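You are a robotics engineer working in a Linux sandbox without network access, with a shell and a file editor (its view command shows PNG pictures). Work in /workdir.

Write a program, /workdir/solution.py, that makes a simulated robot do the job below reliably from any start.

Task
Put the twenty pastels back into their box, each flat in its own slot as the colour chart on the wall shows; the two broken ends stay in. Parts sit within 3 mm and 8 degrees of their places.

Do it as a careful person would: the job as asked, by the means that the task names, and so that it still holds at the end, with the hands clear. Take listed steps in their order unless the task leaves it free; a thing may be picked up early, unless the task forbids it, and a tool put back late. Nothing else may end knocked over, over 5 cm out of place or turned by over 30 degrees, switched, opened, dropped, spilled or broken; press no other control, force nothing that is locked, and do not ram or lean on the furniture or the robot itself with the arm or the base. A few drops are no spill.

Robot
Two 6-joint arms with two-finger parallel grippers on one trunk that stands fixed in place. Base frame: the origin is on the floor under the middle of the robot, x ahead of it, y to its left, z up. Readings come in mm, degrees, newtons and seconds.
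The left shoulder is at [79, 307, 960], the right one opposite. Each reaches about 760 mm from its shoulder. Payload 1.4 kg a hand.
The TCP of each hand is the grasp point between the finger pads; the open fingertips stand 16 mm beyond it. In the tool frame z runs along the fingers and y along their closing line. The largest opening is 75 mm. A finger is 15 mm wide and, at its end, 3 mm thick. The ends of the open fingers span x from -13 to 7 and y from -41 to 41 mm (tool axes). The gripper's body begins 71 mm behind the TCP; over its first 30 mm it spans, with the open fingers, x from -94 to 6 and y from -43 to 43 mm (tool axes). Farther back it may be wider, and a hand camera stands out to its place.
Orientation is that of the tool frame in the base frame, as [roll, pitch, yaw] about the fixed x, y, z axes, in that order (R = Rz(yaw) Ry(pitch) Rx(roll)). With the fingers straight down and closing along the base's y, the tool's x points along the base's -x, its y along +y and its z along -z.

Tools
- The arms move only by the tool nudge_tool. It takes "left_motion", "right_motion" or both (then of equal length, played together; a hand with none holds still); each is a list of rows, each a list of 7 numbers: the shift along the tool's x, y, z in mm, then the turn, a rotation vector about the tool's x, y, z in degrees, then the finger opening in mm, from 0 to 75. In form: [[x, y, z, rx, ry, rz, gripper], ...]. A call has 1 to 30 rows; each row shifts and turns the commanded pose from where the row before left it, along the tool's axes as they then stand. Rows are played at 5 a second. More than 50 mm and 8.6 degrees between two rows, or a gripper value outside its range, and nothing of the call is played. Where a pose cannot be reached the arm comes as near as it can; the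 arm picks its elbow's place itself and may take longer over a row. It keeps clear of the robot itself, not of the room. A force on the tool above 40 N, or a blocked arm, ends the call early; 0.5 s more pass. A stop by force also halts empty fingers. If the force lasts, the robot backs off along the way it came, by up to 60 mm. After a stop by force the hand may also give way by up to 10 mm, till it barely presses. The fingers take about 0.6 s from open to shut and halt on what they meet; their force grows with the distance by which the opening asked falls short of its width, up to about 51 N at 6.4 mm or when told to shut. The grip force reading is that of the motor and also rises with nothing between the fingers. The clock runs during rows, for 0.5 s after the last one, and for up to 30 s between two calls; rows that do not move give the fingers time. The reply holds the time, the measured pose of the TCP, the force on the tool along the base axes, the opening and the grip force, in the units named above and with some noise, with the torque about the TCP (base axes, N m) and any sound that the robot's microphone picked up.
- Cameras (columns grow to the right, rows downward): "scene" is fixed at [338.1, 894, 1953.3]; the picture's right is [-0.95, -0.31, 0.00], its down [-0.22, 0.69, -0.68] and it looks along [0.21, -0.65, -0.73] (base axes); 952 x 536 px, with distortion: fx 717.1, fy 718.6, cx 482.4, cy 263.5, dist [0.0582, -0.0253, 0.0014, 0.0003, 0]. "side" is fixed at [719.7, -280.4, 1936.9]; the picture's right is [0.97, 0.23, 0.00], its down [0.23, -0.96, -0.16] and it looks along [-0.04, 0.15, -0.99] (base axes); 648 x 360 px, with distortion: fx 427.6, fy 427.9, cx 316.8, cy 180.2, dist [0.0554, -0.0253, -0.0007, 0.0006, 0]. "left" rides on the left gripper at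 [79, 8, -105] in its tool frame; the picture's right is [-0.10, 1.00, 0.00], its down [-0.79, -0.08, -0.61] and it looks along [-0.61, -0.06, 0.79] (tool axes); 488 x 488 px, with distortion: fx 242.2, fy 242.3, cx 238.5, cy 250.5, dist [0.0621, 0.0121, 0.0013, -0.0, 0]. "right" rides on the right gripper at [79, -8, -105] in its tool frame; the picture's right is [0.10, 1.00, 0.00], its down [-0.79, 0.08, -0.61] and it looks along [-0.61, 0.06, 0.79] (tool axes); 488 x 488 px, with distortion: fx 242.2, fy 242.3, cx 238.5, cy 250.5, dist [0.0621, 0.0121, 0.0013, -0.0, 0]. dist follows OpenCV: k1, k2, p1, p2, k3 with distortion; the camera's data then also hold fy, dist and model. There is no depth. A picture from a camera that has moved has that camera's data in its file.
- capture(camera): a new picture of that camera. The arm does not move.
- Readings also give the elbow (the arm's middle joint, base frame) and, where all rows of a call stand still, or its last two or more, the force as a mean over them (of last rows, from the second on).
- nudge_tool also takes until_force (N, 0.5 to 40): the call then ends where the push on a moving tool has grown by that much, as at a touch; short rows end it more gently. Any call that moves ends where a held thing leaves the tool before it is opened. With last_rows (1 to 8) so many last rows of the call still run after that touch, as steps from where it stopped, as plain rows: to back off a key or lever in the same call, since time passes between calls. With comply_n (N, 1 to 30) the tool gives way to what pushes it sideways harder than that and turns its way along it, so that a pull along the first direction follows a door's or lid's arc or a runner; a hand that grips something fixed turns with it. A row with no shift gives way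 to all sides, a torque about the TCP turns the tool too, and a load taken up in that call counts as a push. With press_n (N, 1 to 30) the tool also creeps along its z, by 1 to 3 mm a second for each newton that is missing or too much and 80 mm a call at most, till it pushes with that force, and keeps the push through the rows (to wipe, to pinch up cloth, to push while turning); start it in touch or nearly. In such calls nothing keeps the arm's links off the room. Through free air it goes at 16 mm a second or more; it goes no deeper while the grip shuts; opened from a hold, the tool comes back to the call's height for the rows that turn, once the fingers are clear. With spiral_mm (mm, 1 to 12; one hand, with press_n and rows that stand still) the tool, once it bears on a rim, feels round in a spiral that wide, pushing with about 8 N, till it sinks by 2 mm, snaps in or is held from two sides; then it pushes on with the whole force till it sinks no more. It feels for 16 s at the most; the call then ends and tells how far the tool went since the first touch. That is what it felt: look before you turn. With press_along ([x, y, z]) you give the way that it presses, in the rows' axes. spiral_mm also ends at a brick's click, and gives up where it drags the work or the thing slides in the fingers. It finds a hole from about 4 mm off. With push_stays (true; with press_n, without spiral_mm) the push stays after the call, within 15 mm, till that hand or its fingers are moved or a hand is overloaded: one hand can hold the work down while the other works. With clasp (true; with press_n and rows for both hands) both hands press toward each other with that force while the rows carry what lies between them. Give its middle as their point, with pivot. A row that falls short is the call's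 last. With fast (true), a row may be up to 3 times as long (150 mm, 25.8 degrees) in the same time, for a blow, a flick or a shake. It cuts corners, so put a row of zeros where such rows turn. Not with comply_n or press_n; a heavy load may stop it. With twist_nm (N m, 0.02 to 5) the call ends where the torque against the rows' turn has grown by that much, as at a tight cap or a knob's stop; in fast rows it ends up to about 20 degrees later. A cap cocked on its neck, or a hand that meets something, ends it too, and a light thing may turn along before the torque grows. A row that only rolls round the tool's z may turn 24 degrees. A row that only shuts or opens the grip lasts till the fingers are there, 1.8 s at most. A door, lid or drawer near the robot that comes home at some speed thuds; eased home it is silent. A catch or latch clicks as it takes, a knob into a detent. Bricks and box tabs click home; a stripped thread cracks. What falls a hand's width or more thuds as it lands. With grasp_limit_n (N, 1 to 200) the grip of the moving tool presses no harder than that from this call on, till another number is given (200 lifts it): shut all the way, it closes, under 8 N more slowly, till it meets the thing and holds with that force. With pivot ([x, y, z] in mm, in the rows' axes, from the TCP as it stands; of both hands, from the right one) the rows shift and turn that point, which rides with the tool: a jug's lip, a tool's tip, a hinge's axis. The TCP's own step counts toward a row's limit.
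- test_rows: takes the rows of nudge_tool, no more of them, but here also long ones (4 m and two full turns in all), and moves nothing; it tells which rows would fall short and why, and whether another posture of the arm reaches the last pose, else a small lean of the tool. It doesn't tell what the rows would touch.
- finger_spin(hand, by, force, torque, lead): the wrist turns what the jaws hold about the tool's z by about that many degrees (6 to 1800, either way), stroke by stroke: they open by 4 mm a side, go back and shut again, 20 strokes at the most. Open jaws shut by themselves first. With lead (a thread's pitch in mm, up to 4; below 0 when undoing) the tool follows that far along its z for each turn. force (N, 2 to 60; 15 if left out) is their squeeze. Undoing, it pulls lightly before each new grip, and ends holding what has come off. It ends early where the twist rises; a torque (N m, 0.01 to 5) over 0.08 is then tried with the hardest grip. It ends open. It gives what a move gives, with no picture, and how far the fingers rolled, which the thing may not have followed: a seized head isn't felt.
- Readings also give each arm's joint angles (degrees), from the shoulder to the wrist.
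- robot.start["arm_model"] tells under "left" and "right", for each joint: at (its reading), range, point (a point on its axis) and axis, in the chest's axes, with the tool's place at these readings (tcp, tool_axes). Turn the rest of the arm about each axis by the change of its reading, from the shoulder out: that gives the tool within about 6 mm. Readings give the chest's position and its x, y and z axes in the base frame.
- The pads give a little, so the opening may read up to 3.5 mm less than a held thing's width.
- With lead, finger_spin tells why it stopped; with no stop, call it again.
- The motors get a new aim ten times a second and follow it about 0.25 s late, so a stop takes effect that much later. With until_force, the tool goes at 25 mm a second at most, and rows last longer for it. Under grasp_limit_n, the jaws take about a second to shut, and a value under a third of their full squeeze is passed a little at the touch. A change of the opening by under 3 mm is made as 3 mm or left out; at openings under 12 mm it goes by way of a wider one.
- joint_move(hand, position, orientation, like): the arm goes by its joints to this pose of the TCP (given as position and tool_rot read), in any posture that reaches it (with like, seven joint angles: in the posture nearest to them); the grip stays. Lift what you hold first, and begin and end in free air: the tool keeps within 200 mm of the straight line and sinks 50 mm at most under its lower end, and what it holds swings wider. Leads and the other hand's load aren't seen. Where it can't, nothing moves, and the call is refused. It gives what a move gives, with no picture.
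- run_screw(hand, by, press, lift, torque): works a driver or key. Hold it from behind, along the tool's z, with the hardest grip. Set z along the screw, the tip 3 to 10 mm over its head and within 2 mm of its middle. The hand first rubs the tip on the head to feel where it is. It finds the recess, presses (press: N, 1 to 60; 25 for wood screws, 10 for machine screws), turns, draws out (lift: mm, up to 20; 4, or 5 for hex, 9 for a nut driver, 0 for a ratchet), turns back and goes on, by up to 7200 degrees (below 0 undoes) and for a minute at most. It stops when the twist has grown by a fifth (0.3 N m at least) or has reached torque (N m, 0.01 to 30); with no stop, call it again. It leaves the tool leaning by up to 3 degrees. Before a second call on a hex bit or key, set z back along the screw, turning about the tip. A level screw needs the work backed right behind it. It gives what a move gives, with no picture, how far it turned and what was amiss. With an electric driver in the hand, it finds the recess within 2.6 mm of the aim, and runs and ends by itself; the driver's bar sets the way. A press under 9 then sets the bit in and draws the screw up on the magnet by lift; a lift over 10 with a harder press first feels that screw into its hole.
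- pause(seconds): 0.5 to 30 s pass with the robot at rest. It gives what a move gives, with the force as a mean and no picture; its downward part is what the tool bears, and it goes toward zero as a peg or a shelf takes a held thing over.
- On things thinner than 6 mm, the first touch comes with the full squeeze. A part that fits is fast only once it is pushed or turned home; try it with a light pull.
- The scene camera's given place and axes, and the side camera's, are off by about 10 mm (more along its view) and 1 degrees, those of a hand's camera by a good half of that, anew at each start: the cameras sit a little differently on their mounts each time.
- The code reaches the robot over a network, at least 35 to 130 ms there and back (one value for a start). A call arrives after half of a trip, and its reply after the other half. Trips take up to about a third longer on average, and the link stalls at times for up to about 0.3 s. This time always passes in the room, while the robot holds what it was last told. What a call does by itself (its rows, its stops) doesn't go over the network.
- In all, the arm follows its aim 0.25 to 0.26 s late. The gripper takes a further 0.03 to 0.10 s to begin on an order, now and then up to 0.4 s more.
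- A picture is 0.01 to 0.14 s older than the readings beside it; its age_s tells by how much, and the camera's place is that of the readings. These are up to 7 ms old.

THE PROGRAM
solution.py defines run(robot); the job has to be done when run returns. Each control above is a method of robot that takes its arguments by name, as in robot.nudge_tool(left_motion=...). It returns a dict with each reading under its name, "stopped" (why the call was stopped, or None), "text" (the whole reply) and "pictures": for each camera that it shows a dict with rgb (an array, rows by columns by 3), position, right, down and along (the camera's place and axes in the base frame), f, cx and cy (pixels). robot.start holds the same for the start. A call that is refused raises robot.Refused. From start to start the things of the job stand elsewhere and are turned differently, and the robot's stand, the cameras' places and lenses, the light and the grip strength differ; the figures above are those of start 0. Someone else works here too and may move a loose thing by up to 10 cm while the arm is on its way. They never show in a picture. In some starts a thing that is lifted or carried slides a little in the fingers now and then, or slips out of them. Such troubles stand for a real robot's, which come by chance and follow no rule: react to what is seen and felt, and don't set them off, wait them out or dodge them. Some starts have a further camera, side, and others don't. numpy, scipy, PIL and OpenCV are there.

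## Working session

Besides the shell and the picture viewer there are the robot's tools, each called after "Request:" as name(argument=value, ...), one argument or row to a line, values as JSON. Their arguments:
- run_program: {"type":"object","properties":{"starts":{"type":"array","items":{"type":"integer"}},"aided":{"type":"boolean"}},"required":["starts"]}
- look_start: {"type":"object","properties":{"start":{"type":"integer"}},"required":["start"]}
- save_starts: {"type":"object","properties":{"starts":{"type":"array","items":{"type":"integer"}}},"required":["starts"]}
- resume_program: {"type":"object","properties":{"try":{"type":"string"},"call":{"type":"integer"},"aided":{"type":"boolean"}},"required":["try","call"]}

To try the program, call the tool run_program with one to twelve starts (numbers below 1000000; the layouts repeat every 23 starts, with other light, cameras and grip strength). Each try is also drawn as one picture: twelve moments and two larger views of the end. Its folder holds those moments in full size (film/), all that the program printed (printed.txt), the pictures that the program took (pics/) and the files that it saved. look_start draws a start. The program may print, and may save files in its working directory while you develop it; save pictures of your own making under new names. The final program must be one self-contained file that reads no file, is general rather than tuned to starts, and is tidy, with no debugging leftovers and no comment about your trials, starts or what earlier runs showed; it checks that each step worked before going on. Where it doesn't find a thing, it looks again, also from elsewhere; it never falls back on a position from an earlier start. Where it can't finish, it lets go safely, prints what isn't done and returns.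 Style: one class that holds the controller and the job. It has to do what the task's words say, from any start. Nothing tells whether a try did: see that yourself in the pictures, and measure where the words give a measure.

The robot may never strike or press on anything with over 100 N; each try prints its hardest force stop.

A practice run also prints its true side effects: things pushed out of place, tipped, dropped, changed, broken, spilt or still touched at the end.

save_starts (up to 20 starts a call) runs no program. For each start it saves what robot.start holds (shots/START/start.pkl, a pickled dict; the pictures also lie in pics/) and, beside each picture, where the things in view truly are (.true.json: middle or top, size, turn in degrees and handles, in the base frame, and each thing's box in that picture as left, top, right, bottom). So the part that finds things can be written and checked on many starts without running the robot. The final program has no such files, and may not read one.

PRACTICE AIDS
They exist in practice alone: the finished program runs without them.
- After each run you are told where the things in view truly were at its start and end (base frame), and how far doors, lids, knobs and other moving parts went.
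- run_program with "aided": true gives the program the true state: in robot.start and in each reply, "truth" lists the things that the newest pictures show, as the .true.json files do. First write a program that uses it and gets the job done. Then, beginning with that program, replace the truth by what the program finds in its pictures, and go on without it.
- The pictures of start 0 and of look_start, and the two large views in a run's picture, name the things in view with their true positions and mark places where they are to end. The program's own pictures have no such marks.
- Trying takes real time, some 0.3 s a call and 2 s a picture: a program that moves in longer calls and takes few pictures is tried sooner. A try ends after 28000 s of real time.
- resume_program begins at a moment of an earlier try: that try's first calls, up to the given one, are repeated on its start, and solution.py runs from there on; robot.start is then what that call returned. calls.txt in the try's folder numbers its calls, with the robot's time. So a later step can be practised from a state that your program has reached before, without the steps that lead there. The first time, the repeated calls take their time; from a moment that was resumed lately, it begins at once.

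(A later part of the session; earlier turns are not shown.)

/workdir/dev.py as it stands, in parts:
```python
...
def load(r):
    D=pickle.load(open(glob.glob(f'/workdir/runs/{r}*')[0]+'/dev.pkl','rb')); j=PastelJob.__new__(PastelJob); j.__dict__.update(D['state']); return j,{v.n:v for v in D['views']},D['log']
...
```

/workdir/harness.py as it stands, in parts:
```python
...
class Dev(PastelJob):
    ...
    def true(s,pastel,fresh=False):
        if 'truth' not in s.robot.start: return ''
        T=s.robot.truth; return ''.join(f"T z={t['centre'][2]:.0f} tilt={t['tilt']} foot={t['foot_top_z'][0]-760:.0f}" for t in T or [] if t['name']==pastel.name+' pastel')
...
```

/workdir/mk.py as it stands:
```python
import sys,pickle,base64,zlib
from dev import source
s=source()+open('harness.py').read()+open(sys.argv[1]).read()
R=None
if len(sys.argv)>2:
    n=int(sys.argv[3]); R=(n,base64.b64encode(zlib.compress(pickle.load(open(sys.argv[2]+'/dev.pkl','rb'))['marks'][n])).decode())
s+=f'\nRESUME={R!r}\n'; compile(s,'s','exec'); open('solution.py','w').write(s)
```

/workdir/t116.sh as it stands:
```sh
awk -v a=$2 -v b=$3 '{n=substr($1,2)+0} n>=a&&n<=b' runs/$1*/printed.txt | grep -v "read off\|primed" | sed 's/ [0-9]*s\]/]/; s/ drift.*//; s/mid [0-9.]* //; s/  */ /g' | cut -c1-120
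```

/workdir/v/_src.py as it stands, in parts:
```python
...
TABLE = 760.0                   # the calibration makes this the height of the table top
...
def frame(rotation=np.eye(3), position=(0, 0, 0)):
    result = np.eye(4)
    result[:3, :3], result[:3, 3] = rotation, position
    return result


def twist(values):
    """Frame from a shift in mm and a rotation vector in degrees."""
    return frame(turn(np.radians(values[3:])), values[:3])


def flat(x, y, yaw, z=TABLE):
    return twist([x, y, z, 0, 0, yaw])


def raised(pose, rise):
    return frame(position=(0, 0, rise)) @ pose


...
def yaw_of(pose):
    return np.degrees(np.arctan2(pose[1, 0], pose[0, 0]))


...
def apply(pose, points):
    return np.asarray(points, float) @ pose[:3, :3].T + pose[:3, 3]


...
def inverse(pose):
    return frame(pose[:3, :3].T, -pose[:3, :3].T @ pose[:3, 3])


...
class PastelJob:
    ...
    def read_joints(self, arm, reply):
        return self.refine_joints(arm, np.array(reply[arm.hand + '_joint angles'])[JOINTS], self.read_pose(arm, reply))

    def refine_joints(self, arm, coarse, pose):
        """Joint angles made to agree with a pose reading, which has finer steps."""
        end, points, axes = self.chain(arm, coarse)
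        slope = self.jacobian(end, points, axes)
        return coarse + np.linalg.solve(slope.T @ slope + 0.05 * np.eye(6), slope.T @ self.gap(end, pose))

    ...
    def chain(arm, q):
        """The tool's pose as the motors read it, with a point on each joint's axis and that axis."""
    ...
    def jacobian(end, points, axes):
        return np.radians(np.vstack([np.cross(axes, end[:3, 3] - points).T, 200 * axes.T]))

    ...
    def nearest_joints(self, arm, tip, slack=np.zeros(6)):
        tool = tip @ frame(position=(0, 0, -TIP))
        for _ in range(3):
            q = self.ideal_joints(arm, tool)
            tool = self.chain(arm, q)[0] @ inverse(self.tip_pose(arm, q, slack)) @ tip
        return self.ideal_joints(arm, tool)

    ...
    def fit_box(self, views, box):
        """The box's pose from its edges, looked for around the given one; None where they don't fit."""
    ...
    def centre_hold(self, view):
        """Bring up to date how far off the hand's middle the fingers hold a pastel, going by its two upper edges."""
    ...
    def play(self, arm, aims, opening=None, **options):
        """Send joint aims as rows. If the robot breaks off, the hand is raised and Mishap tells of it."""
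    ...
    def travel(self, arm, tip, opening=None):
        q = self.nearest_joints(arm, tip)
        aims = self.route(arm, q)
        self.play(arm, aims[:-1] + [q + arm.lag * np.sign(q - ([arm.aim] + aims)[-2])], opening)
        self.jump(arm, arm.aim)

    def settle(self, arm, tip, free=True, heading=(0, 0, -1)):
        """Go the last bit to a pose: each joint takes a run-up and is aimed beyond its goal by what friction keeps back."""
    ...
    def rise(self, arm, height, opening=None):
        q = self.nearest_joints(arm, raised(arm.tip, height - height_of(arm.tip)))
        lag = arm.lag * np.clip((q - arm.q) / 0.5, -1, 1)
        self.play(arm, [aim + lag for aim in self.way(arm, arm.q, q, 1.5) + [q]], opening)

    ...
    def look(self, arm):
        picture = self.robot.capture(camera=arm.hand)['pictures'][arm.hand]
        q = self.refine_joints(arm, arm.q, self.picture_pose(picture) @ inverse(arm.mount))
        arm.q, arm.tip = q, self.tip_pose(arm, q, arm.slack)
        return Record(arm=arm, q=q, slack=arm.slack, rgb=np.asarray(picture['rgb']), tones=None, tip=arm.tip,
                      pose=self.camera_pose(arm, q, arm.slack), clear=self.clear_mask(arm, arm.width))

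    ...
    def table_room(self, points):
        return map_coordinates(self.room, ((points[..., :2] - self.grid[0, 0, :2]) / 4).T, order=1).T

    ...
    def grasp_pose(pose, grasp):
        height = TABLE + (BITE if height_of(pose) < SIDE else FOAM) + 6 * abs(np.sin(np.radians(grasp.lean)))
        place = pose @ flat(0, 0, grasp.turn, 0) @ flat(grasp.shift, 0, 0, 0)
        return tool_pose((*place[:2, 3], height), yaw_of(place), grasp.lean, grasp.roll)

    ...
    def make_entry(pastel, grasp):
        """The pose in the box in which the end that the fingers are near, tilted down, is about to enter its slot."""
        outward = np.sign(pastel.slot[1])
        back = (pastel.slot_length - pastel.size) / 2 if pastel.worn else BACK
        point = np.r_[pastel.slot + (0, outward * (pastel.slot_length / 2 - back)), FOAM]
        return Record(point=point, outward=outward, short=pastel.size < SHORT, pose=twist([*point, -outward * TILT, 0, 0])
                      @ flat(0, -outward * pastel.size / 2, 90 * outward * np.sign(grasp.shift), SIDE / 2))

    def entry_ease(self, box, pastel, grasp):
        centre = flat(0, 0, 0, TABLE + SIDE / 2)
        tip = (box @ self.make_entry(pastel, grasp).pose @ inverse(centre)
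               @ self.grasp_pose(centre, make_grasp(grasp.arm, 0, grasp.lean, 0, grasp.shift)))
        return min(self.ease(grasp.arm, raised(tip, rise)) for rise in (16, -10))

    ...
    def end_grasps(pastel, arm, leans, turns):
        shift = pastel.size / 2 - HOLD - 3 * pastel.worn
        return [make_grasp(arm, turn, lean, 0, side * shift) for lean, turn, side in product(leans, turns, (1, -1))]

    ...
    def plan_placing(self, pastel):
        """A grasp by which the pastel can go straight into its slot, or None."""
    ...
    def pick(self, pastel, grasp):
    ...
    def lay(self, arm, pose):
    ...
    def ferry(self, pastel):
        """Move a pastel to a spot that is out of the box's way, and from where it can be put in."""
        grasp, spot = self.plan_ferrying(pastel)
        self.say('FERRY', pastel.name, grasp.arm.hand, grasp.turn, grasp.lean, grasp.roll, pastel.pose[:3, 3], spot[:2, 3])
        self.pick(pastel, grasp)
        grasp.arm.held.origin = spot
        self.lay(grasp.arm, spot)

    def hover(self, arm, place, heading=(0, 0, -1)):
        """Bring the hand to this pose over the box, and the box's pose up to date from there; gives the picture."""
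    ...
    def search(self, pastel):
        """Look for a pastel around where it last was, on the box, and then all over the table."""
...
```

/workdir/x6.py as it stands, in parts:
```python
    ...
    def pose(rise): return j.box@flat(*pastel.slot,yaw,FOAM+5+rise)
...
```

Request:
run_program(
  starts=[134],
  aided=true,
)

```text
start 134: the program ran to its end; ended at 1256 s after 707 calls; force stops 0; side effects: none; picture: runs/044_start134/film.png
truly, at the start (base frame, mm): black pastel middle [472.0, 64.0, 765.0], turned 9.0 degrees; dark grey pastel middle [557.0, 198.0, 765.0], turned 129.0 degrees; umber pastel middle [489.0, -165.0, 765.0], turned -172.0 degrees; navy blue pastel middle [598.0, 116.0, 765.0], turned -174.0 degrees; royal blue pastel middle [467.0, -271.0, 765.0], turned 27.0 degrees; sky blue pastel middle [407.0, -151.0, 765.0], turned 0.0 degrees; dark green pastel middle [470.0, 115.0, 765.0], turned 39.0 degrees; teal pastel middle [517.0, -94.0, 765.0], turned 111.0 degrees; light green pastel middle [517.0, -199.0, 765.0], turned 171.0 degrees; yellow pastel middle [525.0, 63.0, 765.0], turned 73.0 degrees; dark brown pastel middle [545.0, -321.0, 765.0], turned 52.0 degrees; sienna pastel middle [484.0, -338.0, 765.0], turned 140.0 degrees; violet pastel middle [590.0, 26.0, 765.0], turned -163.0 degrees; magenta pastel middle [578.0, -43.0, 765.0], turned 143.0 degrees; red pastel middle [486.0, -416.0, 765.0], turned -22.0 degrees; dark orange pastel middle [388.0, 39.0, 765.0], turned 98.0 degrees
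truly, at the end (base frame, mm): black pastel middle [472.0, 64.0, 765.0], turned 9.0 degrees; dark grey pastel middle [557.0, 198.0, 765.0], turned 129.0 degrees; umber pastel middle [489.0, -165.0, 765.0], turned -172.0 degrees; navy blue pastel middle [598.0, 116.0, 765.0], turned -174.0 degrees; royal blue pastel middle [467.0, -271.0, 765.0], turned 27.0 degrees; sky blue pastel middle [407.0, -151.0, 765.0], turned 0.0 degrees; dark green pastel middle [470.0, 115.0, 765.0], turned 39.0 degrees; teal pastel middle [517.0, -94.0, 765.0], turned 111.0 degrees; light green pastel middle [517.0, -199.0, 765.0], turned 171.0 degrees; yellow pastel middle [525.0, 63.0, 765.0], turned 73.0 degrees; dark brown pastel middle [545.0, -321.0, 765.0], turned 52.0 degrees; sienna pastel middle [484.0, -338.0, 765.0], turned 140.0 degrees; violet pastel middle [590.0, 26.0, 765.0], turned -163.0 degrees; magenta pastel middle [578.0, -43.0, 765.0], turned 143.0 degrees; red pastel middle [486.0, -416.0, 765.0], turned -22.0 degrees; dark orange pastel middle [388.0, 39.0, 765.0], turned 98.0 degrees
 [39.53 40.18 78.88 54.53 81.99 -50.01]
   A mean [-0.24 -0.85 -0.51] sd [0.58 0.63 0.73]
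   B mean [-1.24 -0.10 -0.83] sd [0.82 0.79 1.10]
   C mean [-1.81 0.19 -0.63] sd [0.63 0.90 0.73]
   D mean [-2.55 2.85 -0.35] sd [0.68 0.47 0.56]
   E mean [-2.70 1.39 -0.67] sd [0.85 0.78 0.52]
   F mean [-0.82 -0.15 -0.38] sd [0.57 0.47 0.40]
   G mean [-1.91 0.75 -0.70] sd [0.67 0.66 0.47]
......................................................................................................................................................
......................................................................................................................................................
......................................................................................................................................................
......................................................................................................................................................
......................................................................................................................................................
......................................................................................................................................................
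......................................................................................................................................................
......................................................................................................................................................
......................................................................................................................................................
......................................................................................................................................................
......................................................................................................................................................
......................................................................................................................................................
......................................................................................................................................................
......................................................................................................................................................
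```

```bash
cd /workdir && grep -v '^\.\.\.' runs/044_start134/printed.txt
```

```text
x 545 q [21.84 69.79 27.36 79.09 80.54 112.16]
   A mean [-1.70 -0.32 -6.21] sd [0.65 0.47 2.49]
   B mean [-2.68 -0.15 -7.20] sd [1.52 0.97 2.35]
   C mean [-4.70 0.24 -8.44] sd [1.93 1.10 2.56]
   D mean [-5.64 1.35 -8.06] sd [2.48 0.95 4.34]
   E mean [-6.23 1.10 -10.54] sd [2.75 1.66 3.40]
   F mean [-1.86 -0.37 -6.50] sd [1.61 0.78 4.20]
   G mean [-3.36 -0.56 -6.51] sd [1.48 0.59 2.55]
x 520 q [22.91 57.89 50.50 67.71 80.60 113.24]
pause [0.49 0.54 0.68] [4.80 4.10 3.80 3.80 3.10 3.70 3.30 3.90 3.40 4.30 3.70 3.00] [0.00 0.10 0.30 0.40 0.60 0.70 0.90 1.00 1.10 1.00 1.10 1.30]
row1 [0.68 0.42 0.47] [4.70 4.40 4.00 3.10 3.80 3.00 3.60 3.70 4.00 2.90 2.20 3.10] [0.00 0.10 0.20 0.30 0.40 0.40 0.50 0.60 0.70 0.70 0.80 1.00]
row20 [0.51 0.61 0.46] [2.90 3.00 3.30 4.00 2.60 3.70 2.80 3.10 2.60 2.60 2.30 2.20] [0.00 0.60 1.00 1.30 1.60 1.70 2.00 2.80 3.10 3.20 3.50 3.90]
jump [0.56 0.36 0.52] [2.30 2.60 2.70 2.60 2.60 2.20 3.00 2.60 3.80 2.10 1.90 3.70]
   A mean [-0.08 -0.08 -0.09] sd [0.62 0.87 1.30]
   B mean [-0.30 -1.13 0.33] sd [1.01 0.78 1.16]
   C mean [-1.83 -0.56 -0.09] sd [0.79 0.88 1.38]
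   D mean [-2.84 1.13 0.79] sd [1.10 0.54 1.31]
   E mean [-1.91 -0.88 1.42] sd [0.96 0.61 0.88]
   F mean [-0.47 -0.35 0.44] sd [0.67 0.46 0.78]
   G mean [-1.46 -0.40 0.27] sd [0.69 0.61 0.99]
x 400 q [39.53 40.18 78.88 54.53 81.99 -50.01]
   A mean [-0.24 -0.85 -0.51] sd [0.58 0.63 0.73]
   B mean [-1.24 -0.10 -0.83] sd [0.82 0.79 1.10]
   C mean [-1.81 0.19 -0.63] sd [0.63 0.90 0.73]
   D mean [-2.55 2.85 -0.35] sd [0.68 0.47 0.56]
   E mean [-2.70 1.39 -0.67] sd [0.85 0.78 0.52]
   F mean [-0.82 -0.15 -0.38] sd [0.57 0.47 0.40]
   G mean [-1.91 0.75 -0.70] sd [0.67 0.66 0.47]
```

```bash
cd /workdir && python3 - <<'E'
import pickle
for r in('043_start134','043_start130'):
    D=pickle.load(open(f'runs/{r}/dev.pkl','rb')); print(r,sorted(D['marks'])[:6])
E
grep -h "missing" runs/043*/printed.txt runs/037*/printed.txt | cut -c1-120; grep -c . runs/043_start134/printed.txt; sh t116.sh 043_start134 1125 1140
```

```text
043_start134 [237, 248, 285, 315, 351, 404]
043_start130 [257, 268, 314, 357, 414, 500]
[76 98s] missing [] [728.73 0.61] [466.50 -38.07]
[76 100s] missing [] [676.58 56.01] [437.00 41.77]
[76 98s] missing [] [733.30 -91.10] [466.49 -163.16]
[81 138s] missing [] [724.20 2.09] [459.25 9.80]
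[76 99s] missing [] [676.49 -150.29] [468.81 -161.82]
[76 98s] missing [] [728.74 0.70] [466.53 -38.09]
[76 100s] missing [] [676.50 55.71] [436.91 41.62]
[76 98s] missing [] [630.48 -98.76] [358.87 -113.32]
[76 98s] missing [] [631.63 55.44] [432.11 41.61]
[76 99s] missing [] [728.13 1.14] [463.20 9.72]
614
[1125] settle [0.03 0.53 -0.13] [0.33 1.08 0.78 0.85 0.62 0.49]
[1127] grip 8.33 9.70 9.90
[1128] INSERT yellow right 0 -13
[1133] box [0.05 0.50] 0.63 -0.05 0.93
[1135] box [-1.68 -0.36] 0.37 0.04 0.92
[1135] dip off [3.59 0.69 0.38] rot [0.44 -0.55 -0.03] w 9.70 9.90 b 0.25 T z=786 tilt=9 foot=16
[1138] box [0.23 0.09] 0.72 -0.02 0.91
[1138] dip off [-1.69 -0.35 -7.55] rot [0.10 0.20 -0.06] w 9.70 10.50 b 0.25 T z=778 tilt=7 foot=9
```

```bash
cd /workdir && cat > x21.py <<'E'

def settle2(j,arm,tip,run=2.0,n=7,heading=(0,0,-1),pre=[]):
    q0=pre[-1] if pre else arm.q
    change=j.nearest_joints(arm,tip)-q0; run=np.array([1,run,run,run,1,1]); short=np.abs(change)<run
    way=np.sign(np.where(np.abs(change)<1,0.05+heading@j.jacobian(*j.chain(arm,arm.q))[:3],change)); way[1]=1
    short|=way*change<0
    q=j.nearest_joints(arm,tip,-0.8*way)
    start=np.where(short,q-way*run,q0); back=[start-way*arm.lag*short]*2
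    parts=np.minimum(np.linspace(0,1,n)[:,None]*(2.5,1,1,1,2.5,2.5),1)
    j.play(arm,back+list(start+parts*(q-start)+way*arm.lag)+[q+way*arm.lag])
def truth(j,p):
    j.robot.pause(seconds=.5); return j.true(p)
def experiment(j):
    for name in('yellow','violet'):
        p=next(q for q in j.pastels if q.name==name)
        g=j.plan_placing(p)
        if g is None: j.ferry(p); g=j.plan_placing(p)
        j.pick(p,g); arm=g.arm; held=arm.held; entry=j.make_entry(p,g)
        hold=lambda:held.pose@flat(0,0,g.turn,0)
        over=raised(entry.pose@inverse(hold()),16)
        j.travel(arm,j.box@raised(over,20)); j.centre_hold(j.hover(arm,over)); print('==',name,arm.hand,g.lean,arm.q)
        offset=lambda:apply(inverse(j.box)@arm.tip@hold()@inverse(entry.pose),entry.point)-entry.point
        def see():
            b=j.box; v=j.look(arm); j.box=j.fit_box([v],b); j.centre_hold(v); return apply(inverse(b),j.box[:3,3])[:2]
        shift=np.zeros(3)
        for k in range(26):
            way=j.box[:3,:3].T@j.jacobian(arm.tip,*j.chain(arm,arm.q)[1:])[:3,1]; line=way/way[2]
            settle2(j,arm,j.box@frame(position=shift+4*line)@entry.pose@inverse(hold()))
            a=offset(); m=see(); o=offset(); e=o-o[2]*line; s=f'V2 read {a} box {m} z {o[2]:.1f} e {e[:2]}'
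            shift[:2]-=.3*e[:2].clip(-2,2)
            if abs(e[0])<.6:
                d=(o[2]+3.5)/-way[2]; base=arm.q.copy(); u=np.eye(6)[1]
                j.play(arm,[base+u*(arm.lag[1]+d*t) for t in(0,.25,.5,.75,1)]); a=offset(); dq=arm.q-base; m=see(); s+=f' -> {a} box {m} off {offset()} dq {dq[1:4]} {j.true(p)}'
            print(s); j.rise(arm,over[2,3])
        for V in(1,0):
            shift=np.array([0,0,-4.])
            for k in range(10):
                tip=j.box@frame(position=shift)@entry.pose@inverse(hold())
                settle2(j,arm,tip) if V else j.settle(arm,tip,False)
                a=offset(); m=see(); o=offset(); print(f'V{V} read {a} box {m} off {o} {j.true(p)}')
                shift[:2]-=.3*o[:2].clip(-2,2); j.rise(arm,over[2,3])
        j.lay(arm,held.origin)
E
python3 mk.py x21.py runs/043_start134 248
```

```text
(no output)
```

Request:
resume_program(
  try="043_start134",
  call=248,
  aided=true,
)

```text
start 134: the program ran to its end; ended at 976 s after 396 calls; force stops 0; side effects: pastel box was pushed out of place; picture: runs/045_start134/film.png
truly, at the start (base frame, mm): black pastel middle [472.0, 64.0, 765.0], turned 9.0 degrees; dark grey pastel middle [557.0, 198.0, 765.0], turned 129.0 degrees; umber pastel middle [489.0, -165.0, 765.0], turned -172.0 degrees; navy blue pastel middle [598.0, 116.0, 765.0], turned -174.0 degrees; royal blue pastel middle [467.0, -271.0, 765.0], turned 27.0 degrees; sky blue pastel middle [407.0, -151.0, 765.0], turned 0.0 degrees; dark green pastel middle [470.0, 115.0, 765.0], turned 39.0 degrees; teal pastel middle [517.0, -94.0, 765.0], turned 111.0 degrees; light green pastel middle [517.0, -199.0, 765.0], turned 171.0 degrees; yellow pastel middle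 [525.0, 63.0, 765.0], turned 73.0 degrees; dark brown pastel middle [545.0, -321.0, 765.0], turned 52.0 degrees; sienna pastel middle [484.0, -338.0, 765.0], turned 140.0 degrees; violet pastel middle [590.0, 26.0, 765.0], turned -163.0 degrees; magenta pastel middle [578.0, -43.0, 765.0], turned 143.0 degrees; red pastel middle [486.0, -416.0, 765.0], turned -22.0 degrees; dark orange pastel middle [388.0, 39.0, 765.0], turned 98.0 degrees
truly, at the end (base frame, mm): black pastel middle [472.0, 64.0, 765.0], turned 9.0 degrees; dark grey pastel middle [557.0, 198.0, 765.0], turned 129.0 degrees; umber pastel middle [519.0, -279.0, 765.0], turned -122.0 degrees; navy blue pastel middle [598.0, 116.0, 765.0], turned -174.0 degrees; royal blue pastel middle [467.0, -271.0, 765.0], turned 27.0 degrees; sky blue pastel middle [448.0, -469.0, 765.0], turned -122.0 degrees; dark green pastel middle [470.0, 115.0, 765.0], turned 39.0 degrees; teal pastel middle [434.0, -372.0, 765.0], turned 28.0 degrees; light green pastel middle [415.0, -35.0, 765.0], turned -152.0 degrees; yellow pastel middle [403.0, 91.0, 765.0], turned -63.0 degrees; dark brown pastel middle [545.0, -321.0, 765.0], turned 52.0 degrees; sienna pastel middle [484.0, -338.0, 765.0], turned 140.0 degrees; violet pastel middle [497.0, -487.0, 765.0], turned -153.0 degrees; magenta pastel middle [547.0, -410.0, 765.0], turned 87.0 degrees; red pastel middle [486.0, -416.0, 765.0], turned -22.0 degrees; dark orange pastel middle [388.0, 39.0, 765.0], turned 98.0 degrees
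=11
V0 read [0.95 0.82 -2.90] box [-1.54 0.09] off [2.70 0.17 -2.72] T z=782 tilt=10 foot=12
V0 read [-0.53 0.07 -3.15] box [0.27 -0.18] off [-0.94 -0.12 -3.05] T z=781 tilt=10 foot=12
V0 read [0.31 0.56 -4.64] box [-0.13 -0.00] off [0.08 0.26 -4.35] T z=780 tilt=10 foot=11
V0 read [0.14 0.13 -3.05] box [-1.30 -0.47] off [1.73 -0.44 -2.98] T z=782 tilt=10 foot=12
[641 972s] lay 0.84
......................................................................................................................................................
......................................................................................................................................................
......................................................................................................................................................
......................................................................................................................................................
......................................................................................................................................................
......................................................................................................................................................
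......................................................................................................................................................
......................................................................................................................................................
......................................................................................................................................................
......................................................................................................................................................
......................................................................................................................................................
......................................................................................................................................................
......................................................................................................................................................
......................................................................................................................................................
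```

```bash
cd /workdir && grep -E '^(V|==|Trace|Type|  File)' runs/045_start134/printed.txt | sed 's/T z=7/z/; s/tilt=/t/; s/foot=/f/' | cut -c1-190
```

```text
== yellow right -8 [16.94 64.77 44.41 70.88 90.95 99.69]
V2 read [0.15 -0.15 3.91] box [-0.36 0.14] z 4.3 e [-0.95 -0.55]
V2 read [0.85 -0.44 1.41] box [0.45 -0.12] z 1.6 e [-0.14 -0.67] -> [-1.08 -1.10 -1.55] box [-0.54 -0.47] off [-0.91 -0.85 -1.21] dq [0.26 0.21 -0.15] z85 t10 f15
V2 read [3.15 0.35 5.44] box [-0.92 0.37] z 6.1 e [1.90 -0.86]
V2 read [-0.68 -0.66 2.80] box [0.29 -0.42] z 3.0 e [-2.00 -0.76]
V2 read [-0.88 0.73 -1.91] box [1.22 0.38] z -1.4 e [-1.52 0.20]
V2 read [0.36 -0.26 1.21] box [-1.50 -0.28] z 1.7 e [1.01 -0.55]
V2 read [1.91 1.21 4.43] box [-0.11 -0.06] z 4.9 e [0.24 0.73] -> [-0.87 -0.39 -2.99] box [-0.90 -0.70] off [-0.51 0.25 -3.71] dq [0.94 -0.05 0.07] z82 t10 f12
V2 read [2.49 0.14 6.32] box [-0.61 0.23] z 6.5 e [1.01 -1.13]
V2 read [-1.96 -0.72 -1.60] box [0.31 0.13] z -1.7 e [-1.61 -0.92]
V2 read [2.34 0.80 4.32] box [-0.08 0.08] z 5.1 e [0.63 0.34]
V2 read [1.98 0.63 4.37] box [-0.01 -0.09] z 4.8 e [0.61 0.00]
V2 read [1.62 0.34 3.86] box [-0.33 -0.03] z 4.3 e [0.40 -0.11] -> [-0.79 -1.24 -3.77] box [-0.59 -1.18] off [-0.36 -0.45 -3.52] dq [1.05 -0.22 0.15] z82 t10 f13
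V2 read [3.05 0.33 5.41] box [0.32 1.00] z 5.8 e [0.81 -1.47]
V2 read [2.71 1.81 5.36] box [1.00 0.65] z 5.2 e [-0.23 0.79] -> [-1.20 -0.15 0.28] box [0.51 -1.01] off [-2.00 0.30 0.34] dq [0.39 0.36 -0.03] z86 t10 f17
V2 read [3.17 0.89 6.53] box [0.02 0.76] z 6.9 e [1.17 -0.73]
V2 read [-0.72 0.32 4.84] box [-1.18 -0.39] z 5.1 e [-1.44 -0.03]
V2 read [2.35 1.08 5.39] box [0.84 0.58] z 5.0 e [-0.56 -0.06] -> [-1.72 -1.10 -2.34] box [0.14 -0.81] off [-2.01 -0.29 -2.39] dq [0.60 0.49 -0.32] z83 t10 f14
V2 read [2.25 0.42 4.20] box [-0.23 0.55] z 4.6 e [0.63 -0.63]
V2 read [3.28 0.84 6.98] box [-0.06 -0.03] z 7.2 e [0.49 0.13] -> [0.39 -1.07 1.99] box [0.36 -0.90] off [-0.30 -0.09 2.07] dq [0.37 0.45 -0.12] z88 t10 f18
V2 read [1.37 1.38 6.67] box [-1.04 0.62] z 7.3 e [0.04 -0.33] -> [-1.85 -0.91 0.35] box [0.98 -0.39] off [-2.91 -0.77 0.43] dq [0.15 1.28 -0.37] z86 t10 f16
V2 read [-1.09 0.72 4.73] box [-0.26 0.75] z 5.3 e [-2.40 -0.71]
V2 read [0.43 0.89 5.22] box [-0.24 -0.01] z 5.2 e [-1.82 0.54]
V2 read [2.21 0.73 6.65] box [-0.23 -0.06] z 6.8 e [0.17 0.29] -> [-0.40 -0.52 1.59] box [0.76 -0.77] off [-1.16 -0.03 1.89] dq [0.17 0.84 -0.21] z88 t10 f18
V2 read [4.04 1.26 7.32] box [0.22 0.68] z 7.4 e [1.48 -0.14]
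V2 read [2.15 0.77 5.75] box [-1.60 -0.21] z 6.2 e [1.82 0.13]
V2 read [2.45 0.57 7.24] box [0.39 0.06] z 7.5 e [-0.59 -0.14] -> [-2.07 -0.83 -1.34] box [-0.11 -0.68] off [-2.34 -0.48 -1.55] dq [0.97 0.08 0.17] z84 t10 f15
V1 read [-0.35 -1.79 -0.73] box [-0.38 0.59] off [-0.07 -2.73 -0.54] z86 t10 f16
V1 read [-0.13 -0.74 -1.79] box [1.79 0.16] off [-2.08 -1.35 -1.39] z84 t10 f15
V1 read [3.23 -0.12 0.16] box [-1.41 -0.26] off [4.24 -0.27 0.49] z86 t10 f17
V1 read [0.61 -0.69 -1.07] box [-0.10 -0.09] off [0.71 -1.14 -0.65] z85 t10 f16
V1 read [-0.04 -0.52 -0.90] box [-0.29 0.28] off [0.04 -1.00 -0.50] z85 t10 f16
V1 read [0.40 -0.00 -0.66] box [-0.99 -1.33] off [2.06 0.38 -0.43] z85 t10 f16
V1 read [-0.11 0.18 -0.19] box [-1.13 -0.06] off [0.80 -0.04 -0.02] z86 t10 f16
V1 read [-1.32 0.47 -0.63] box [-0.39 -0.00] off [-1.05 0.13 -0.43] z86 t10 f16
V1 read [-0.46 0.14 -0.70] box [0.59 -0.24] off [-0.91 -0.07 -0.38] z85 t10 f16
V1 read [-0.46 -0.40 -1.45] box [-0.01 0.14] off [-0.68 -0.89 -1.34] z84 t10 f15
V0 read [-2.38 -1.64 -3.53] box [-0.40 -0.10] off [-2.19 -2.08 -3.57] z82 t10 f13
V0 read [-1.55 -1.39 -2.42] box [0.44 -0.37] off [-1.76 -1.43 -2.08] z84 t10 f14
V0 read [-2.40 -0.45 -3.95] box [-0.26 0.60] off [-2.42 -1.31 -3.57] z82 t10 f13
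V0 read [-1.83 -0.30 -5.55] box [-0.14 -0.19] off [-1.85 -0.57 -4.99] z81 t10 f11
V0 read [0.63 0.65 -1.33] box [-0.14 0.26] off [0.71 -0.00 -1.05] z85 t10 f16
V0 read [1.35 0.01 -1.67] box [-0.05 -0.29] off [1.16 0.09 -0.95] z85 t10 f15
V0 read [0.60 -0.09 -1.94] box [-0.07 -0.12] off [0.45 -0.32 -1.33] z84 t10 f15
V0 read [-0.06 0.07 -1.42] box [-0.84 -0.31] off [1.26 -0.53 -1.30] z85 t10 f15
V0 read [-1.52 0.67 -2.31] box [-0.23 -0.06] off [-1.12 0.71 -2.17] z84 t10 f14
V0 read [-2.82 1.04 -4.83] box [0.23 -0.12] off [-3.31 1.02 -4.85] z81 t10 f11
== violet right 0 [2.47 29.79 108.81 41.28 79.43 83.56]
V2 read [3.25 -0.64 3.86] box [-0.04 -0.01] z 4.2 e [1.37 -1.10]
V2 read [2.08 -0.75 2.70] box [-0.08 -0.12] z 3.0 e [0.31 -0.79] -> [0.89 -1.06 -2.10] box [1.45 -0.55] off [-0.58 -0.87 -2.25] dq [0.78 0.20 -0.38] z82 t10 f13
V2 read [2.04 -0.13 3.22] box [-3.49 0.56] z 3.4 e [3.92 -1.02]
V2 read [1.24 -0.45 3.00] box [0.19 -0.09] z 2.7 e [-0.85 -0.32]
V2 read [1.91 0.11 3.45] box [0.03 0.02] z 3.8 e [0.00 -0.18] -> [-1.23 -0.56 -4.24] box [-0.03 -1.06] off [-0.61 -0.26 -4.16] dq [1.35 0.05 -0.16] z80 t10 f11
V2 read [0.51 0.58 2.66] box [-2.67 0.80] z 3.0 e [1.73 -0.62]
V2 read [-0.31 1.19 1.61] box [0.06 0.05] z 1.7 e [-1.56 1.02]
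V2 read [1.21 -0.28 3.29] box [0.37 -0.35] z 3.6 e [-0.90 -0.07]
V2 read [2.83 0.07 2.48] box [0.88 0.22] z 2.8 e [0.49 -0.45] -> [-0.67 -0.24 -2.46] box [-0.36 -0.49] off [-0.64 -0.41 -2.37] dq [0.96 -0.05 -0.03] z82 t10 f13
V2 read [1.40 0.54 3.61] box [-3.57 -0.00] z 4.0 e [3.73 -0.42]
V2 read [0.58 0.45 4.01] box [-0.03 -0.12] z 4.2 e [-1.49 0.40]
V2 read [0.57 0.58 2.80] box [-0.16 0.07] z 3.3 e [-1.03 0.19]
V2 read [0.64 0.03 3.60] box [0.25 -0.26] z 3.9 e [-1.83 -0.30]
V2 read [1.53 -0.32 3.24] box [0.13 0.11] z 3.4 e [-0.13 -0.79] -> [-1.18 -1.16 -2.35] box [-0.46 -1.06] off [-0.59 -0.78 -2.42] dq [1.00 0.02 -0.12] z82 t10 f13
V2 read [1.94 1.01 3.96] box [-2.30 0.65] z 4.5 e [2.42 -0.37]
V2 read [1.33 0.55 3.11] box [0.06 -0.02] z 3.2 e [-0.29 0.44] -> [-1.36 0.09 -2.64] box [-0.66 -0.87] off [-0.52 0.28 -2.64] dq [1.06 -0.00 -0.13] z82 t10 f13
V2 read [1.13 1.18 3.50] box [-2.25 0.58] z 4.1 e [1.69 0.08]
V2 read [0.68 0.24 4.63] box [-0.41 0.17] z 4.8 e [-1.70 0.23]
V2 read [0.92 0.60 4.26] box [0.13 0.12] z 4.3 e [-1.40 0.30]
V2 read [1.40 0.33 4.45] box [0.12 -0.44] z 4.7 e [-0.95 0.56]
V2 read [2.39 -0.04 4.10] box [-0.03 0.18] z 4.2 e [0.45 -0.20] -> [-1.78 -0.52 -3.04] box [-1.03 -0.70] off [-0.43 -0.43 -3.01] dq [1.28 0.08 -0.03] z81 t10 f12
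V2 read [1.34 1.38 3.83] box [-1.62 0.68] z 4.1 e [1.08 0.10]
V2 read [0.21 0.26 3.27] box [0.34 -0.41] z 3.3 e [-1.95 0.20]
V2 read [0.41 -0.64 1.67] box [0.05 -0.12] z 1.8 e [-0.82 -0.97]
V2 read [2.64 -0.30 4.33] box [0.00 0.05] z 4.6 e [0.14 -0.37] -> [-1.65 -1.47 -2.76] box [-1.24 -1.44] off [-0.48 -0.55 -2.87] dq [1.29 0.12 -0.13] z81 t10 f12
V2 read [2.77 -0.28 3.52] box [-1.81 0.97] z 3.4 e [2.78 -1.99]
V1 read [-0.58 -1.60 -2.90] box [0.21 0.17] off [-0.82 -2.12 -2.66] z82 t10 f13
V1 read [-0.24 -0.48 -4.03] box [-0.16 0.12] off [-0.14 -0.82 -3.65] z81 t10 f12
V1 read [1.01 -0.86 -2.89] box [-1.38 -0.15] off [2.46 -1.34 -2.46] z82 t10 f13
V1 read [-2.11 -0.36 -2.81] box [0.46 -0.06] off [-2.54 -0.49 -2.56] z82 t10 f12
V1 read [-1.41 0.50 -3.85] box [-0.17 0.02] off [-1.31 0.08 -3.64] z81 t10 f11
V1 read [0.20 -0.56 -4.22] box [-0.01 -0.03] off [0.19 -0.96 -3.92] z81 t10 f11
V1 read [0.41 0.48 -3.04] box [-1.94 -0.16] off [2.34 -0.18 -2.84] z82 t10 f12
V1 read [-1.45 0.30 -2.88] box [0.24 0.06] off [-1.61 -0.14 -2.80] z82 t10 f13
V1 read [0.17 0.64 -4.76] box [-0.23 -0.02] off [0.24 0.29 -4.20] z80 t10 f11
V1 read [0.39 0.18 -3.31] box [-0.77 -0.17] off [1.49 -0.19 -2.85] z82 t10 f12
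V0 read [-0.79 -1.55 -3.41] box [-0.08 0.35] off [-1.03 -2.05 -3.25] z81 t10 f12
V0 read [-1.31 -0.33 -3.39] box [0.00 -0.15] off [-1.36 -0.44 -2.97] z82 t10 f12
V0 read [-1.28 -0.78 -3.03] box [-0.17 0.10] off [-1.43 -1.31 -2.62] z82 t10 f13
V0 read [-1.60 -0.82 -2.93] box [0.12 -0.14] off [-2.17 -0.88 -2.61] z82 t10 f12
V0 read [-1.21 -0.33 -4.21] box [0.33 0.09] off [-1.30 -0.75 -3.94] z81 t10 f11
V0 read [0.40 -0.06 -4.00] box [-0.06 -0.01] off [0.16 -0.28 -3.70] z81 t10 f11
V0 read [0.95 0.82 -2.90] box [-1.54 0.09] off [2.70 0.17 -2.72] z82 t10 f12
V0 read [-0.53 0.07 -3.15] box [0.27 -0.18] off [-0.94 -0.12 -3.05] z81 t10 f12
V0 read [0.31 0.56 -4.64] box [-0.13 -0.00] off [0.08 0.26 -4.35] z80 t10 f11
V0 read [0.14 0.13 -3.05] box [-1.30 -0.47] off [1.73 -0.44 -2.98] z82 t10 f12
```

```bash
cd /workdir && cat > t126.py <<'E'
from dev import *
j,V,L=load('044_start134'); arm=j.arms[0]; aim=None; seq=[]; out=[]
def rad(q):
    e,p,a=j.chain(arm,q); return np.hypot(*(p[3]-p[0])[:2]), p[3][2]
lag=np.array([.32,1.2,.85,.88,.62,.47])
for n,name,k,rep in L:
    if name=='joint_move':
        aim=frame(Rotation.from_euler('xyz',k['orientation'],True).as_matrix(),k['position']); 
        if len(seq)>5: out.append(seq)
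        seq=[]
    elif name=='nudge_tool':
        for row in k['left_motion']: aim=aim@twist(np.array(row[:6]))
        q=j.read_joints(arm,rep); qa=q
        for _ in range(5): qa=j.refine_joints(arm,qa,aim)
        if (qa-q)[1]>0 and len(k['left_motion'])<12 and np.abs(np.array(k['left_motion'])[:,:6]).max()>0: seq.append(np.r_[q[2],qa-q])
out.append(seq)
for s in out:
    s=np.array(s)
    if s[0,0]>45: print('q2 %.0f'%s[0,0],'elbow',s[:,3],'\n      wrist',s[:,4])
E
python3 t126.py | sed 's/  */ /g'
```

```text
q2 48 elbow [ -0.31 -0.47 0.62 0.33 0.46 -0.08 0.85 -0.14 1.06 -0.37 0.72 -0.44 1.69 0.38 0.29] 
 wrist [ 0.19 0.03 -0.72 -0.38 -0.62 -0.07 -0.72 -0.24 -0.95 0.06 -0.62 -0.07 -1.42 -0.69 -0.65]
q2 51 elbow [ 0.73 0.60 0.85 1.12 0.97 1.50 0.47 1.05 0.95 0.35 0.34 1.05 1.36 0.22] 
 wrist [ -0.78 -0.49 -0.87 -1.01 -1.06 -1.40 -0.61 -0.73 -0.68 -0.52 -0.65 -1.01 -1.12 -0.80]
q2 50 elbow [ 1.80 0.70 1.69 0.43 0.75 1.05 0.83 0.44 0.31 -0.07 0.98 1.00 -0.14 0.36] 
 wrist [ -1.77 -1.22 -1.86 -0.93 -1.00 -1.19 -1.15 -0.68 -0.85 -0.51 -1.44 -1.27 -0.50 -1.05]
q2 51 elbow [ 0.90 1.54 1.08 1.60 0.45 1.58 0.61 1.52 0.72 1.29 1.68 0.35 1.13 1.01] 
 wrist [ -1.26 -1.60 -1.37 -1.78 -1.31 -1.87 -1.31 -1.70 -1.32 -1.81 -1.72 -0.83 -1.13 -1.53]
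q2 51 elbow [ 0.09 0.38 -0.25 -0.01 -0.19 0.26 -0.27 0.82 1.09 0.68 0.25 0.81 -0.29 0.48] 
 wrist [ -0.33 -0.49 -0.14 -0.26 -0.30 -0.56 -0.20 -0.80 -0.94 -0.79 -0.57 -0.92 -0.17 -0.73]
q2 52 elbow [ -0.08 1.42 0.91 0.93 0.72 0.40 0.71 0.00 0.25 -0.28 -0.08 1.43 2.06 1.63] 
 wrist [ -0.45 -1.40 -1.40 -1.29 -0.96 -0.66 -1.15 -0.62 -0.78 -0.36 -0.42 -1.51 -1.96 -1.80]
q2 79 elbow [ 1.22 1.32 1.24 1.21 1.30 1.19 0.76 0.23 0.84 0.91 0.89 1.00 1.35 1.34] 
 wrist [ -1.26 -1.26 -0.97 -1.03 -1.03 -0.93 -0.70 -0.24 -0.84 -0.68 -0.81 -1.08 -1.22 -1.15]
q2 79 elbow [ 1.04 1.23 0.98 1.32 1.28 0.39 0.79 0.51 1.03 0.56 0.93 1.50 0.85 1.29] 
 wrist [ -1.04 -1.20 -1.06 -1.37 -1.46 -0.70 -1.01 -1.15 -1.11 -0.89 -1.08 -1.48 -1.00 -1.23]
q2 79 elbow [ 1.08 1.33 1.05 0.83 1.08 0.99 1.40 1.14 1.21 1.32 1.52 1.41 0.50 1.09] 
 wrist [ -1.35 -1.28 -1.42 -1.31 -1.44 -1.48 -1.58 -1.57 -1.49 -1.58 -1.48 -1.73 -1.13 -1.27]
q2 79 elbow [ 0.61 1.10 1.04 1.54 0.91 1.38 0.93 1.07 0.65 1.01 0.49 0.29 0.65 0.54] 
 wrist [ -1.30 -1.73 -1.47 -2.06 -1.43 -1.86 -1.49 -1.55 -1.40 -1.65 -1.27 -1.08 -1.27 -1.39]
q2 79 elbow [ 0.74 0.41 0.82 0.57 1.01 0.30 0.43 0.66 0.21 0.37 0.62 0.79 0.80 0.42] 
 wrist [ -0.93 -0.60 -0.74 -0.76 -1.16 -0.40 -0.41 -0.74 -0.49 -0.46 -0.71 -0.79 -0.84 -0.54]
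q2 79 elbow [ 0.85 1.33 0.53 0.71 0.89 0.70 0.40 0.82 0.64 0.61 0.44 0.80 0.99 0.86] 
 wrist [ -1.24 -1.47 -1.01 -1.03 -1.07 -1.08 -0.86 -1.24 -1.26 -1.12 -0.98 -1.17 -1.30 -1.15]
```

```bash
cd /workdir && cat > t127.py <<'E'
from dev import *
j,V,L=load('043_start134'); del V
print(j.arms[0].limits.T, j.arms[0].links)
centre=flat(0,0,0,TABLE+5)
for box in(flat(466,-38,0),flat(466,0,0),flat(437,42,0),flat(466,-160,0),flat(420,0,0)):
  print('box',box[:2,3])
  for k in(0,10,12):
    p=j.pastels[k]; s=f'  {p.name:7}'
    for arm in j.arms:
      s+=f' |{arm.hand[0]}'
      for lean in(0,15,28,-15,-28):
        best=[]
        for g in j.end_grasps(p,arm,[lean],[0]):
            tip=box@j.make_entry(p,g).pose@inverse(centre)@j.grasp_pose(centre,g); e=j.entry_ease(box,p,g); q=j.nearest_joints(arm,tip)
            if e>0: best.append((q[2],e,g.shift>0))
        s+=' %d:'%lean+('%.0f/%.0f%s'%(*max(best)[:2],'+' if max(best)[2] else '-') if best else '-')
    print(s)
E
python3 t127.py
```

```text
[[-148.00 -88.00   2.00 -88.00   2.00 -118.00]
 [173.00 118.00 175.00  88.00 178.00 118.00]] [[ 19.97  40.90]
 [  0.01 263.98]
 [244.97  60.00]
 [  0.07 -73.97]]
box [466.00 -38.00]
  yellow  |l 0:- 15:- 28:- -15:35/0+ -28:48/1+ |r 0:- 15:- 28:- -15:- -28:42/3-
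  white   |l 0:- 15:- 28:- -15:- -28:- |r 0:49/8+ 15:44/7- 28:59/15- -15:62/11+ -28:68/13+
  peach   |l 0:- 15:- 28:- -15:- -28:- |r 0:72/8+ 15:69/20- 28:79/25- -15:81/12+ -28:85/14+
box [466.00   0.00]
  yellow  |l 0:- 15:- 28:40/5- -15:44/5+ -28:52/6+ |r 0:- 15:- 28:- -15:- -28:-
  white   |l 0:- 15:- 28:- -15:- -28:- |r 0:37/3+ 15:- 28:52/11- -15:56/6+ -28:65/7+
  peach   |l 0:- 15:- 28:- -15:- -28:- |r 0:66/4+ 15:62/16- 28:75/23- -15:77/7+ -28:83/9+
box [437.00  42.00]
  yellow  |l 0:58/5+ 15:54/12- 28:64/17- -15:66/9+ -28:69/12+ |r 0:- 15:- 28:- -15:- -28:-
  white   |l 0:- 15:- 28:- -15:- -28:55/0- |r 0:- 15:35/2- 28:59/15- -15:64/0+ -28:74/1+
  peach   |l 0:- 15:- 28:49/9+ -15:- -28:- |r 0:39/4- 15:66/18- 28:80/25- -15:83/1+ -28:91/1+
box [466.00 -160.00]
  yellow  |l 0:- 15:- 28:- -15:- -28:- |r 0:38/3- 15:- 28:49/9+ -15:55/13- -28:63/17-
  white   |l 0:- 15:- 28:- -15:- -28:- |r 0:64/17+ 15:63/17- 28:67/19- -15:67/19+ -28:66/19+
  peach   |l 0:- 15:- 28:- -15:- -28:- |r 0:82/24+ 15:81/26- 28:83/27- -15:83/27+ -28:82/27+
box [420.00   0.00]
  yellow  |l 0:- 15:56/13- 28:68/19- -15:71/3+ -28:76/5+ |r 0:- 15:- 28:- -15:- -28:-
  white   |l 0:- 15:- 28:- -15:- -28:- |r 0:66/1+ 15:61/16- 28:75/23- -15:78/4+ -28:85/5+
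  peach   |l 0:- 15:- 28:43/6+ -15:- -28:- |r 0:84/2+ 15:81/26- 28:92/31- -15:94/5+ -28:100/7+
```

```bash
cd /workdir && grep -E "FERRY|MISHAP|INSERT (white|teal|yellow|light)" runs/043_start135/printed.txt | sed 's/ [0-9]*s\]/]/; s/  */ /g' | cut -c1-110 | tail -32; grep -E "FERRY" runs/043_start129/printed.txt | sed 's/ [0-9]*s\]/]/; s/  */ /g' | cut -c1-110 | tail -22
```

```text
[433] INSERT white right -15 4
[440] MISHAP the slot of the white pastel is out of reach
[566] INSERT light orange right 0 -13
[572] MISHAP the slot of the light orange pastel is out of reach
[708] INSERT light orange right 8 -13
[746] INSERT white right -15 4
[817] MISHAP the white pastel does not lie flat in its slot
[817] FERRY white right 180 -26 0 [560.13 17.92 780.04] [416.00 -116.00]
[844] FERRY light green right 180 26 0 [567.45 -272.62 765.00] [416.00 140.00]
[870] FERRY teal right 180 0 0 [420.06 -199.75 765.00] [448.00 -196.00]
[934] MISHAP the dark grey pastel lies out of reach for this grasp
[1085] MISHAP the black pastel does not lie flat in its slot
[1085] FERRY black left 180 0 0 [378.71 64.57 781.47] [448.00 236.00]
[1097] MISHAP the left arm was stopped: stopped in row 4 (left hand): the held thing left the tool; the comman
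[1183] INSERT yellow left 15 -13
[1282] INSERT light green left 8 -13
[1311] FERRY dark grey right 0 0 -10 [590.81 -141.29 765.00] [464.00 -244.00]
[1338] FERRY teal right 180 0 0 [448.07 -195.15 765.00] [448.00 -196.00]
[1382] INSERT white right -15 4
[1389] MISHAP the slot of the white pastel is out of reach
[1396] FERRY white right 0 0 0 [409.83 -109.98 765.00] [416.00 -116.00]
[1493] FERRY teal right 180 0 0 [447.80 -195.76 765.00] [432.00 -164.00]
[1515] FERRY teal right 180 0 0 [431.36 -164.51 765.00] [432.00 -164.00]
[1552] INSERT white right -8 4
[1560] MISHAP the slot of the white pastel is out of reach
[1566] FERRY white right 0 0 0 [415.62 -114.25 765.00] [416.00 -116.00]
[1587] FERRY teal right 180 0 0 [431.58 -164.03 765.00] [432.00 -164.00]
[1610] FERRY white right 0 0 0 [415.23 -117.10 765.00] [416.00 -116.00]
[1630] FERRY teal right 180 0 0 [431.70 -164.83 765.00] [432.00 -164.00]
[1654] FERRY white right 0 0 0 [415.54 -116.89 765.00] [416.00 -116.00]
[1673] FERRY teal right 180 0 0 [432.20 -164.07 765.00] [432.00 -164.00]
[1697] FERRY white right 0 0 0 [415.25 -117.26 765.00] [416.00 -116.00]
[104] FERRY magenta right 180 0 0 [406.33 -107.23 765.00] [448.00 -404.00]
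[119] FERRY dark brown right 0 14 0 [504.39 -62.21 765.00] [432.00 -292.00]
[134] FERRY light orange right 180 0 10 [560.25 -58.05 765.00] [496.00 -212.00]
[150] FERRY dark green right 0 0 0 [446.61 -13.18 765.00] [432.00 -452.00]
[166] FERRY dark grey left 180 26 0 [549.69 25.17 765.00] [432.00 156.00]
[480] FERRY light green right 0 0 0 [549.66 -208.23 765.00] [448.00 -212.00]
[552] FERRY light orange right 180 0 0 [495.46 -71.81 780.27] [464.00 -276.00]
[609] FERRY white right 0 0 -10 [580.95 -132.82 765.00] [432.00 -148.00]
[740] FERRY sky blue left 0 0 -10 [601.48 211.91 765.00] [416.00 108.00]
[758] FERRY sky blue left 0 0 -10 [603.52 211.84 765.00] [416.00 108.00]
[840] FERRY navy blue left 0 0 -10 [599.72 115.27 765.00] [448.00 156.00]
[853] FERRY peach left 0 0 0 [542.37 229.83 765.00] [448.00 236.00]
[867] FERRY dark orange left 180 0 0 [404.55 188.85 765.00] [464.00 284.00]
[915] FERRY dark orange left 180 0 0 [464.02 283.72 765.00] [432.00 156.00]
[928] FERRY peach left 0 0 0 [446.76 236.46 765.00] [448.00 204.00]
[947] FERRY light green right 0 14 0 [445.93 -211.41 765.00] [432.00 76.00]
[1054] FERRY white right 180 -14 0 [546.04 -66.67 780.36] [432.00 -148.00]
[1142] FERRY peach left 0 0 0 [447.55 204.74 765.00] [416.00 76.00]
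[1155] FERRY dark orange left 180 0 0 [431.81 156.74 765.00] [416.00 124.00]
[1304] FERRY dark orange left 180 0 0 [416.02 123.92 765.00] [416.00 76.00]
[1413] FERRY white right 180 0 0 [539.21 -75.29 781.08] [432.00 -148.00]
[1495] FERRY white right 180 0 0 [538.16 -77.61 780.53] [432.00 -164.00]
```

```bash
cd /workdir && python3 - <<'E'
from dev import *
for r in ['043_start129','043_start130','043_start134','043_start135','043_start136','037_start131','037_start132','037_start133']:
    j,V,L=load(r); del V
    xs=np.arange(200,460,2.); y=j.work[1,3]
    e=[xs[np.argmax(j.table_room(np.c_[xs,xs*0+y+d,xs*0])>0)] for d in(-60,0,60)]
    print(r,'home',j.home[:2,3],'yaw %.0f'%yaw_of(j.home),'work',j.work[:2,3],'edge',e)
E
```

```text
043_start129 home [728.73   0.61] yaw 3 work [466.50 -38.07] edge [np.float64(356.0), np.float64(356.0), np.float64(356.0)]
043_start130 home [676.58  56.01] yaw 3 work [437.00  41.77] edge [np.float64(300.0), np.float64(304.0), np.float64(304.0)]
043_start134 home [733.30 -91.10] yaw 5 work [466.49 -163.16] edge [np.float64(364.0), np.float64(360.0), np.float64(360.0)]
043_start135 home [724.20   2.09] yaw 3 work [459.25   9.80] edge [np.float64(352.0), np.float64(352.0), np.float64(352.0)]
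043_start136 home [676.49 -150.29] yaw 3 work [468.81 -161.82] edge [np.float64(304.0), np.float64(304.0), np.float64(300.0)]
037_start131 home [630.48 -98.76] yaw 3 work [358.87 -113.32] edge [np.float64(256.0), np.float64(256.0), np.float64(256.0)]
037_start132 home [631.63  55.44] yaw 4 work [432.11  41.61] edge [np.float64(256.0), np.float64(256.0), np.float64(260.0)]
037_start133 home [728.13   1.14] yaw 3 work [463.20   9.72] edge [np.float64(356.0), np.float64(356.0), np.float64(356.0)]
```

```bash
cd /workdir && cat > t128.py <<'E'
import re,sys,glob,numpy as np
for d in sorted(glob.glob('runs/%s*'%sys.argv[1])):
    txt=open(d+'/printed.txt').read(); out=[]
    for blk in txt.split('INSERT ')[1:]:
        h=blk.split('\n')[0].split(); m=re.search(r'box \[(.*?)\] (\S+) (\S+) (\S+) drift \[(.*?)\] (\S+)',blk)
        if m: a=[float(x) for x in m[5].split()]; out.append(f"{h[0][:2]}{h[-3][0].upper()}{h[-2]}({a[0]:.0f},{a[1]:.0f},{float(m[6]):.0f})")
    print(d[-3:],' '.join(out))
E
python3 t128.py 043; sh t116.sh 043_start135 200 241
```

```text
129 daR-15(3,1,2) maR0(2,2,2) siR15(1,2,2) reR0(3,2,2) daR0(3,2,2) teR-15(0,-2,1) viR0(-3,0,3) ocR0(-3,0,3) liR0(-4,0,2) umR8(-3,-3,1) roL0(-3,-3,1) yeL22(-3,-2,1) daL0(4,-4,0) blL0(4,-3,-0) naL0(3,-3,-0) whR28(2,-4,0) liL0(-10,-7,-3) skL0(-10,-7,-3) liR0(-12,-6,-3) whR0(-11,-7,-4) peR0(-16,-7,-5) daR0(-17,-7,-5) whR0(-16,-8,-5) whR0(-16,-10,-6) whR0(-17,-11,-7)
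130 daL0(5,-1,2) reL15(5,-1,2) umL0(4,-3,3) yeL0(5,-3,2) daL22(9,3,4) maL8(10,1,4) peL28(8,1,4) daL15(7,1,3) roL0(5,1,3) blL0(6,3,3) skL0(2,3,4) siR0(0,6,4) whR-8(12,-2,4) daR15(-1,4,5) ocR0(9,1,4) naL0(-2,0,1) viR0(-4,4,1) liR0(-4,3,1) whR0(9,-7,-1) liL0(-2,-3,-1) yeL0(-6,-3,0) daL0(-7,-3,1) daL0(-8,-2,1)
134 liR0(1,2,1) whR0(1,1,1) skR0(5,-1,-0) reR0(6,0,-0) maR0(6,0,-0) teR0(4,-1,-0) siR0(5,0,0) ocR0(5,-0,0) umR0(1,-0,-1) daR0(1,2,-2) roR0(-3,-0,-2) liR0(-4,-1,-1) peR0(-3,1,-1) daR0(-3,0,-1) blL8(-4,0,-1) daL8(-7,1,-1) daR28(-6,3,-1) naL22(-8,2,-1) viR0(-5,3,-1) yeR0(-5,3,-1)
135 viL8(13,38,0) daL22(12,37,0) maL15(9,35,-0) daL0(9,33,1) whR-15(10,39,2) reR0(5,36,1) siR0(3,28,1) liR0(7,37,2) ocR-8(9,37,2) peR15(5,34,2) liR8(5,31,1) whR-15(9,34,1) umR22(13,33,-1) roL22(12,27,-3) naL0(12,28,-2) blL0(12,29,-2) daL0(8,30,-1) yeL15(7,31,-1) skL0(11,26,-3) liL8(9,29,-1) whR-15(11,36,1) daR22(5,32,-0) whR-8(11,38,1)
136 maR0(7,6,2) viR0(7,6,2) siR0(8,6,2) reR0(8,5,2) ocR0(8,4,2) daR0(8,2,1) liR0(11,1,1) teR0(6,3,1) skR0(5,4,2) liR8(5,5,2) daR0(4,5,1) whR8(7,4,1) naR0(3,3,1) peR28(3,3,0) daR0(3,4,0) roR0(3,5,-0) yeR-15(10,5,-0) daR0(4,12,2) umL15(2,12,2) blL8(2,13,2) yeR-8(11,12,2) yeR-15(14,10,2)
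[201] lay -0.64
[217] confirm 0.96 22.05
[217] MISHAP the box is not where it was
[217] box off [262.75 -25.48 0.00] -0.17
[230] confirm 0.00 None
[232] pulled right [12.83 8.71 2.65]
[240] box off [14.06 38.16 0.00] 0.18
```

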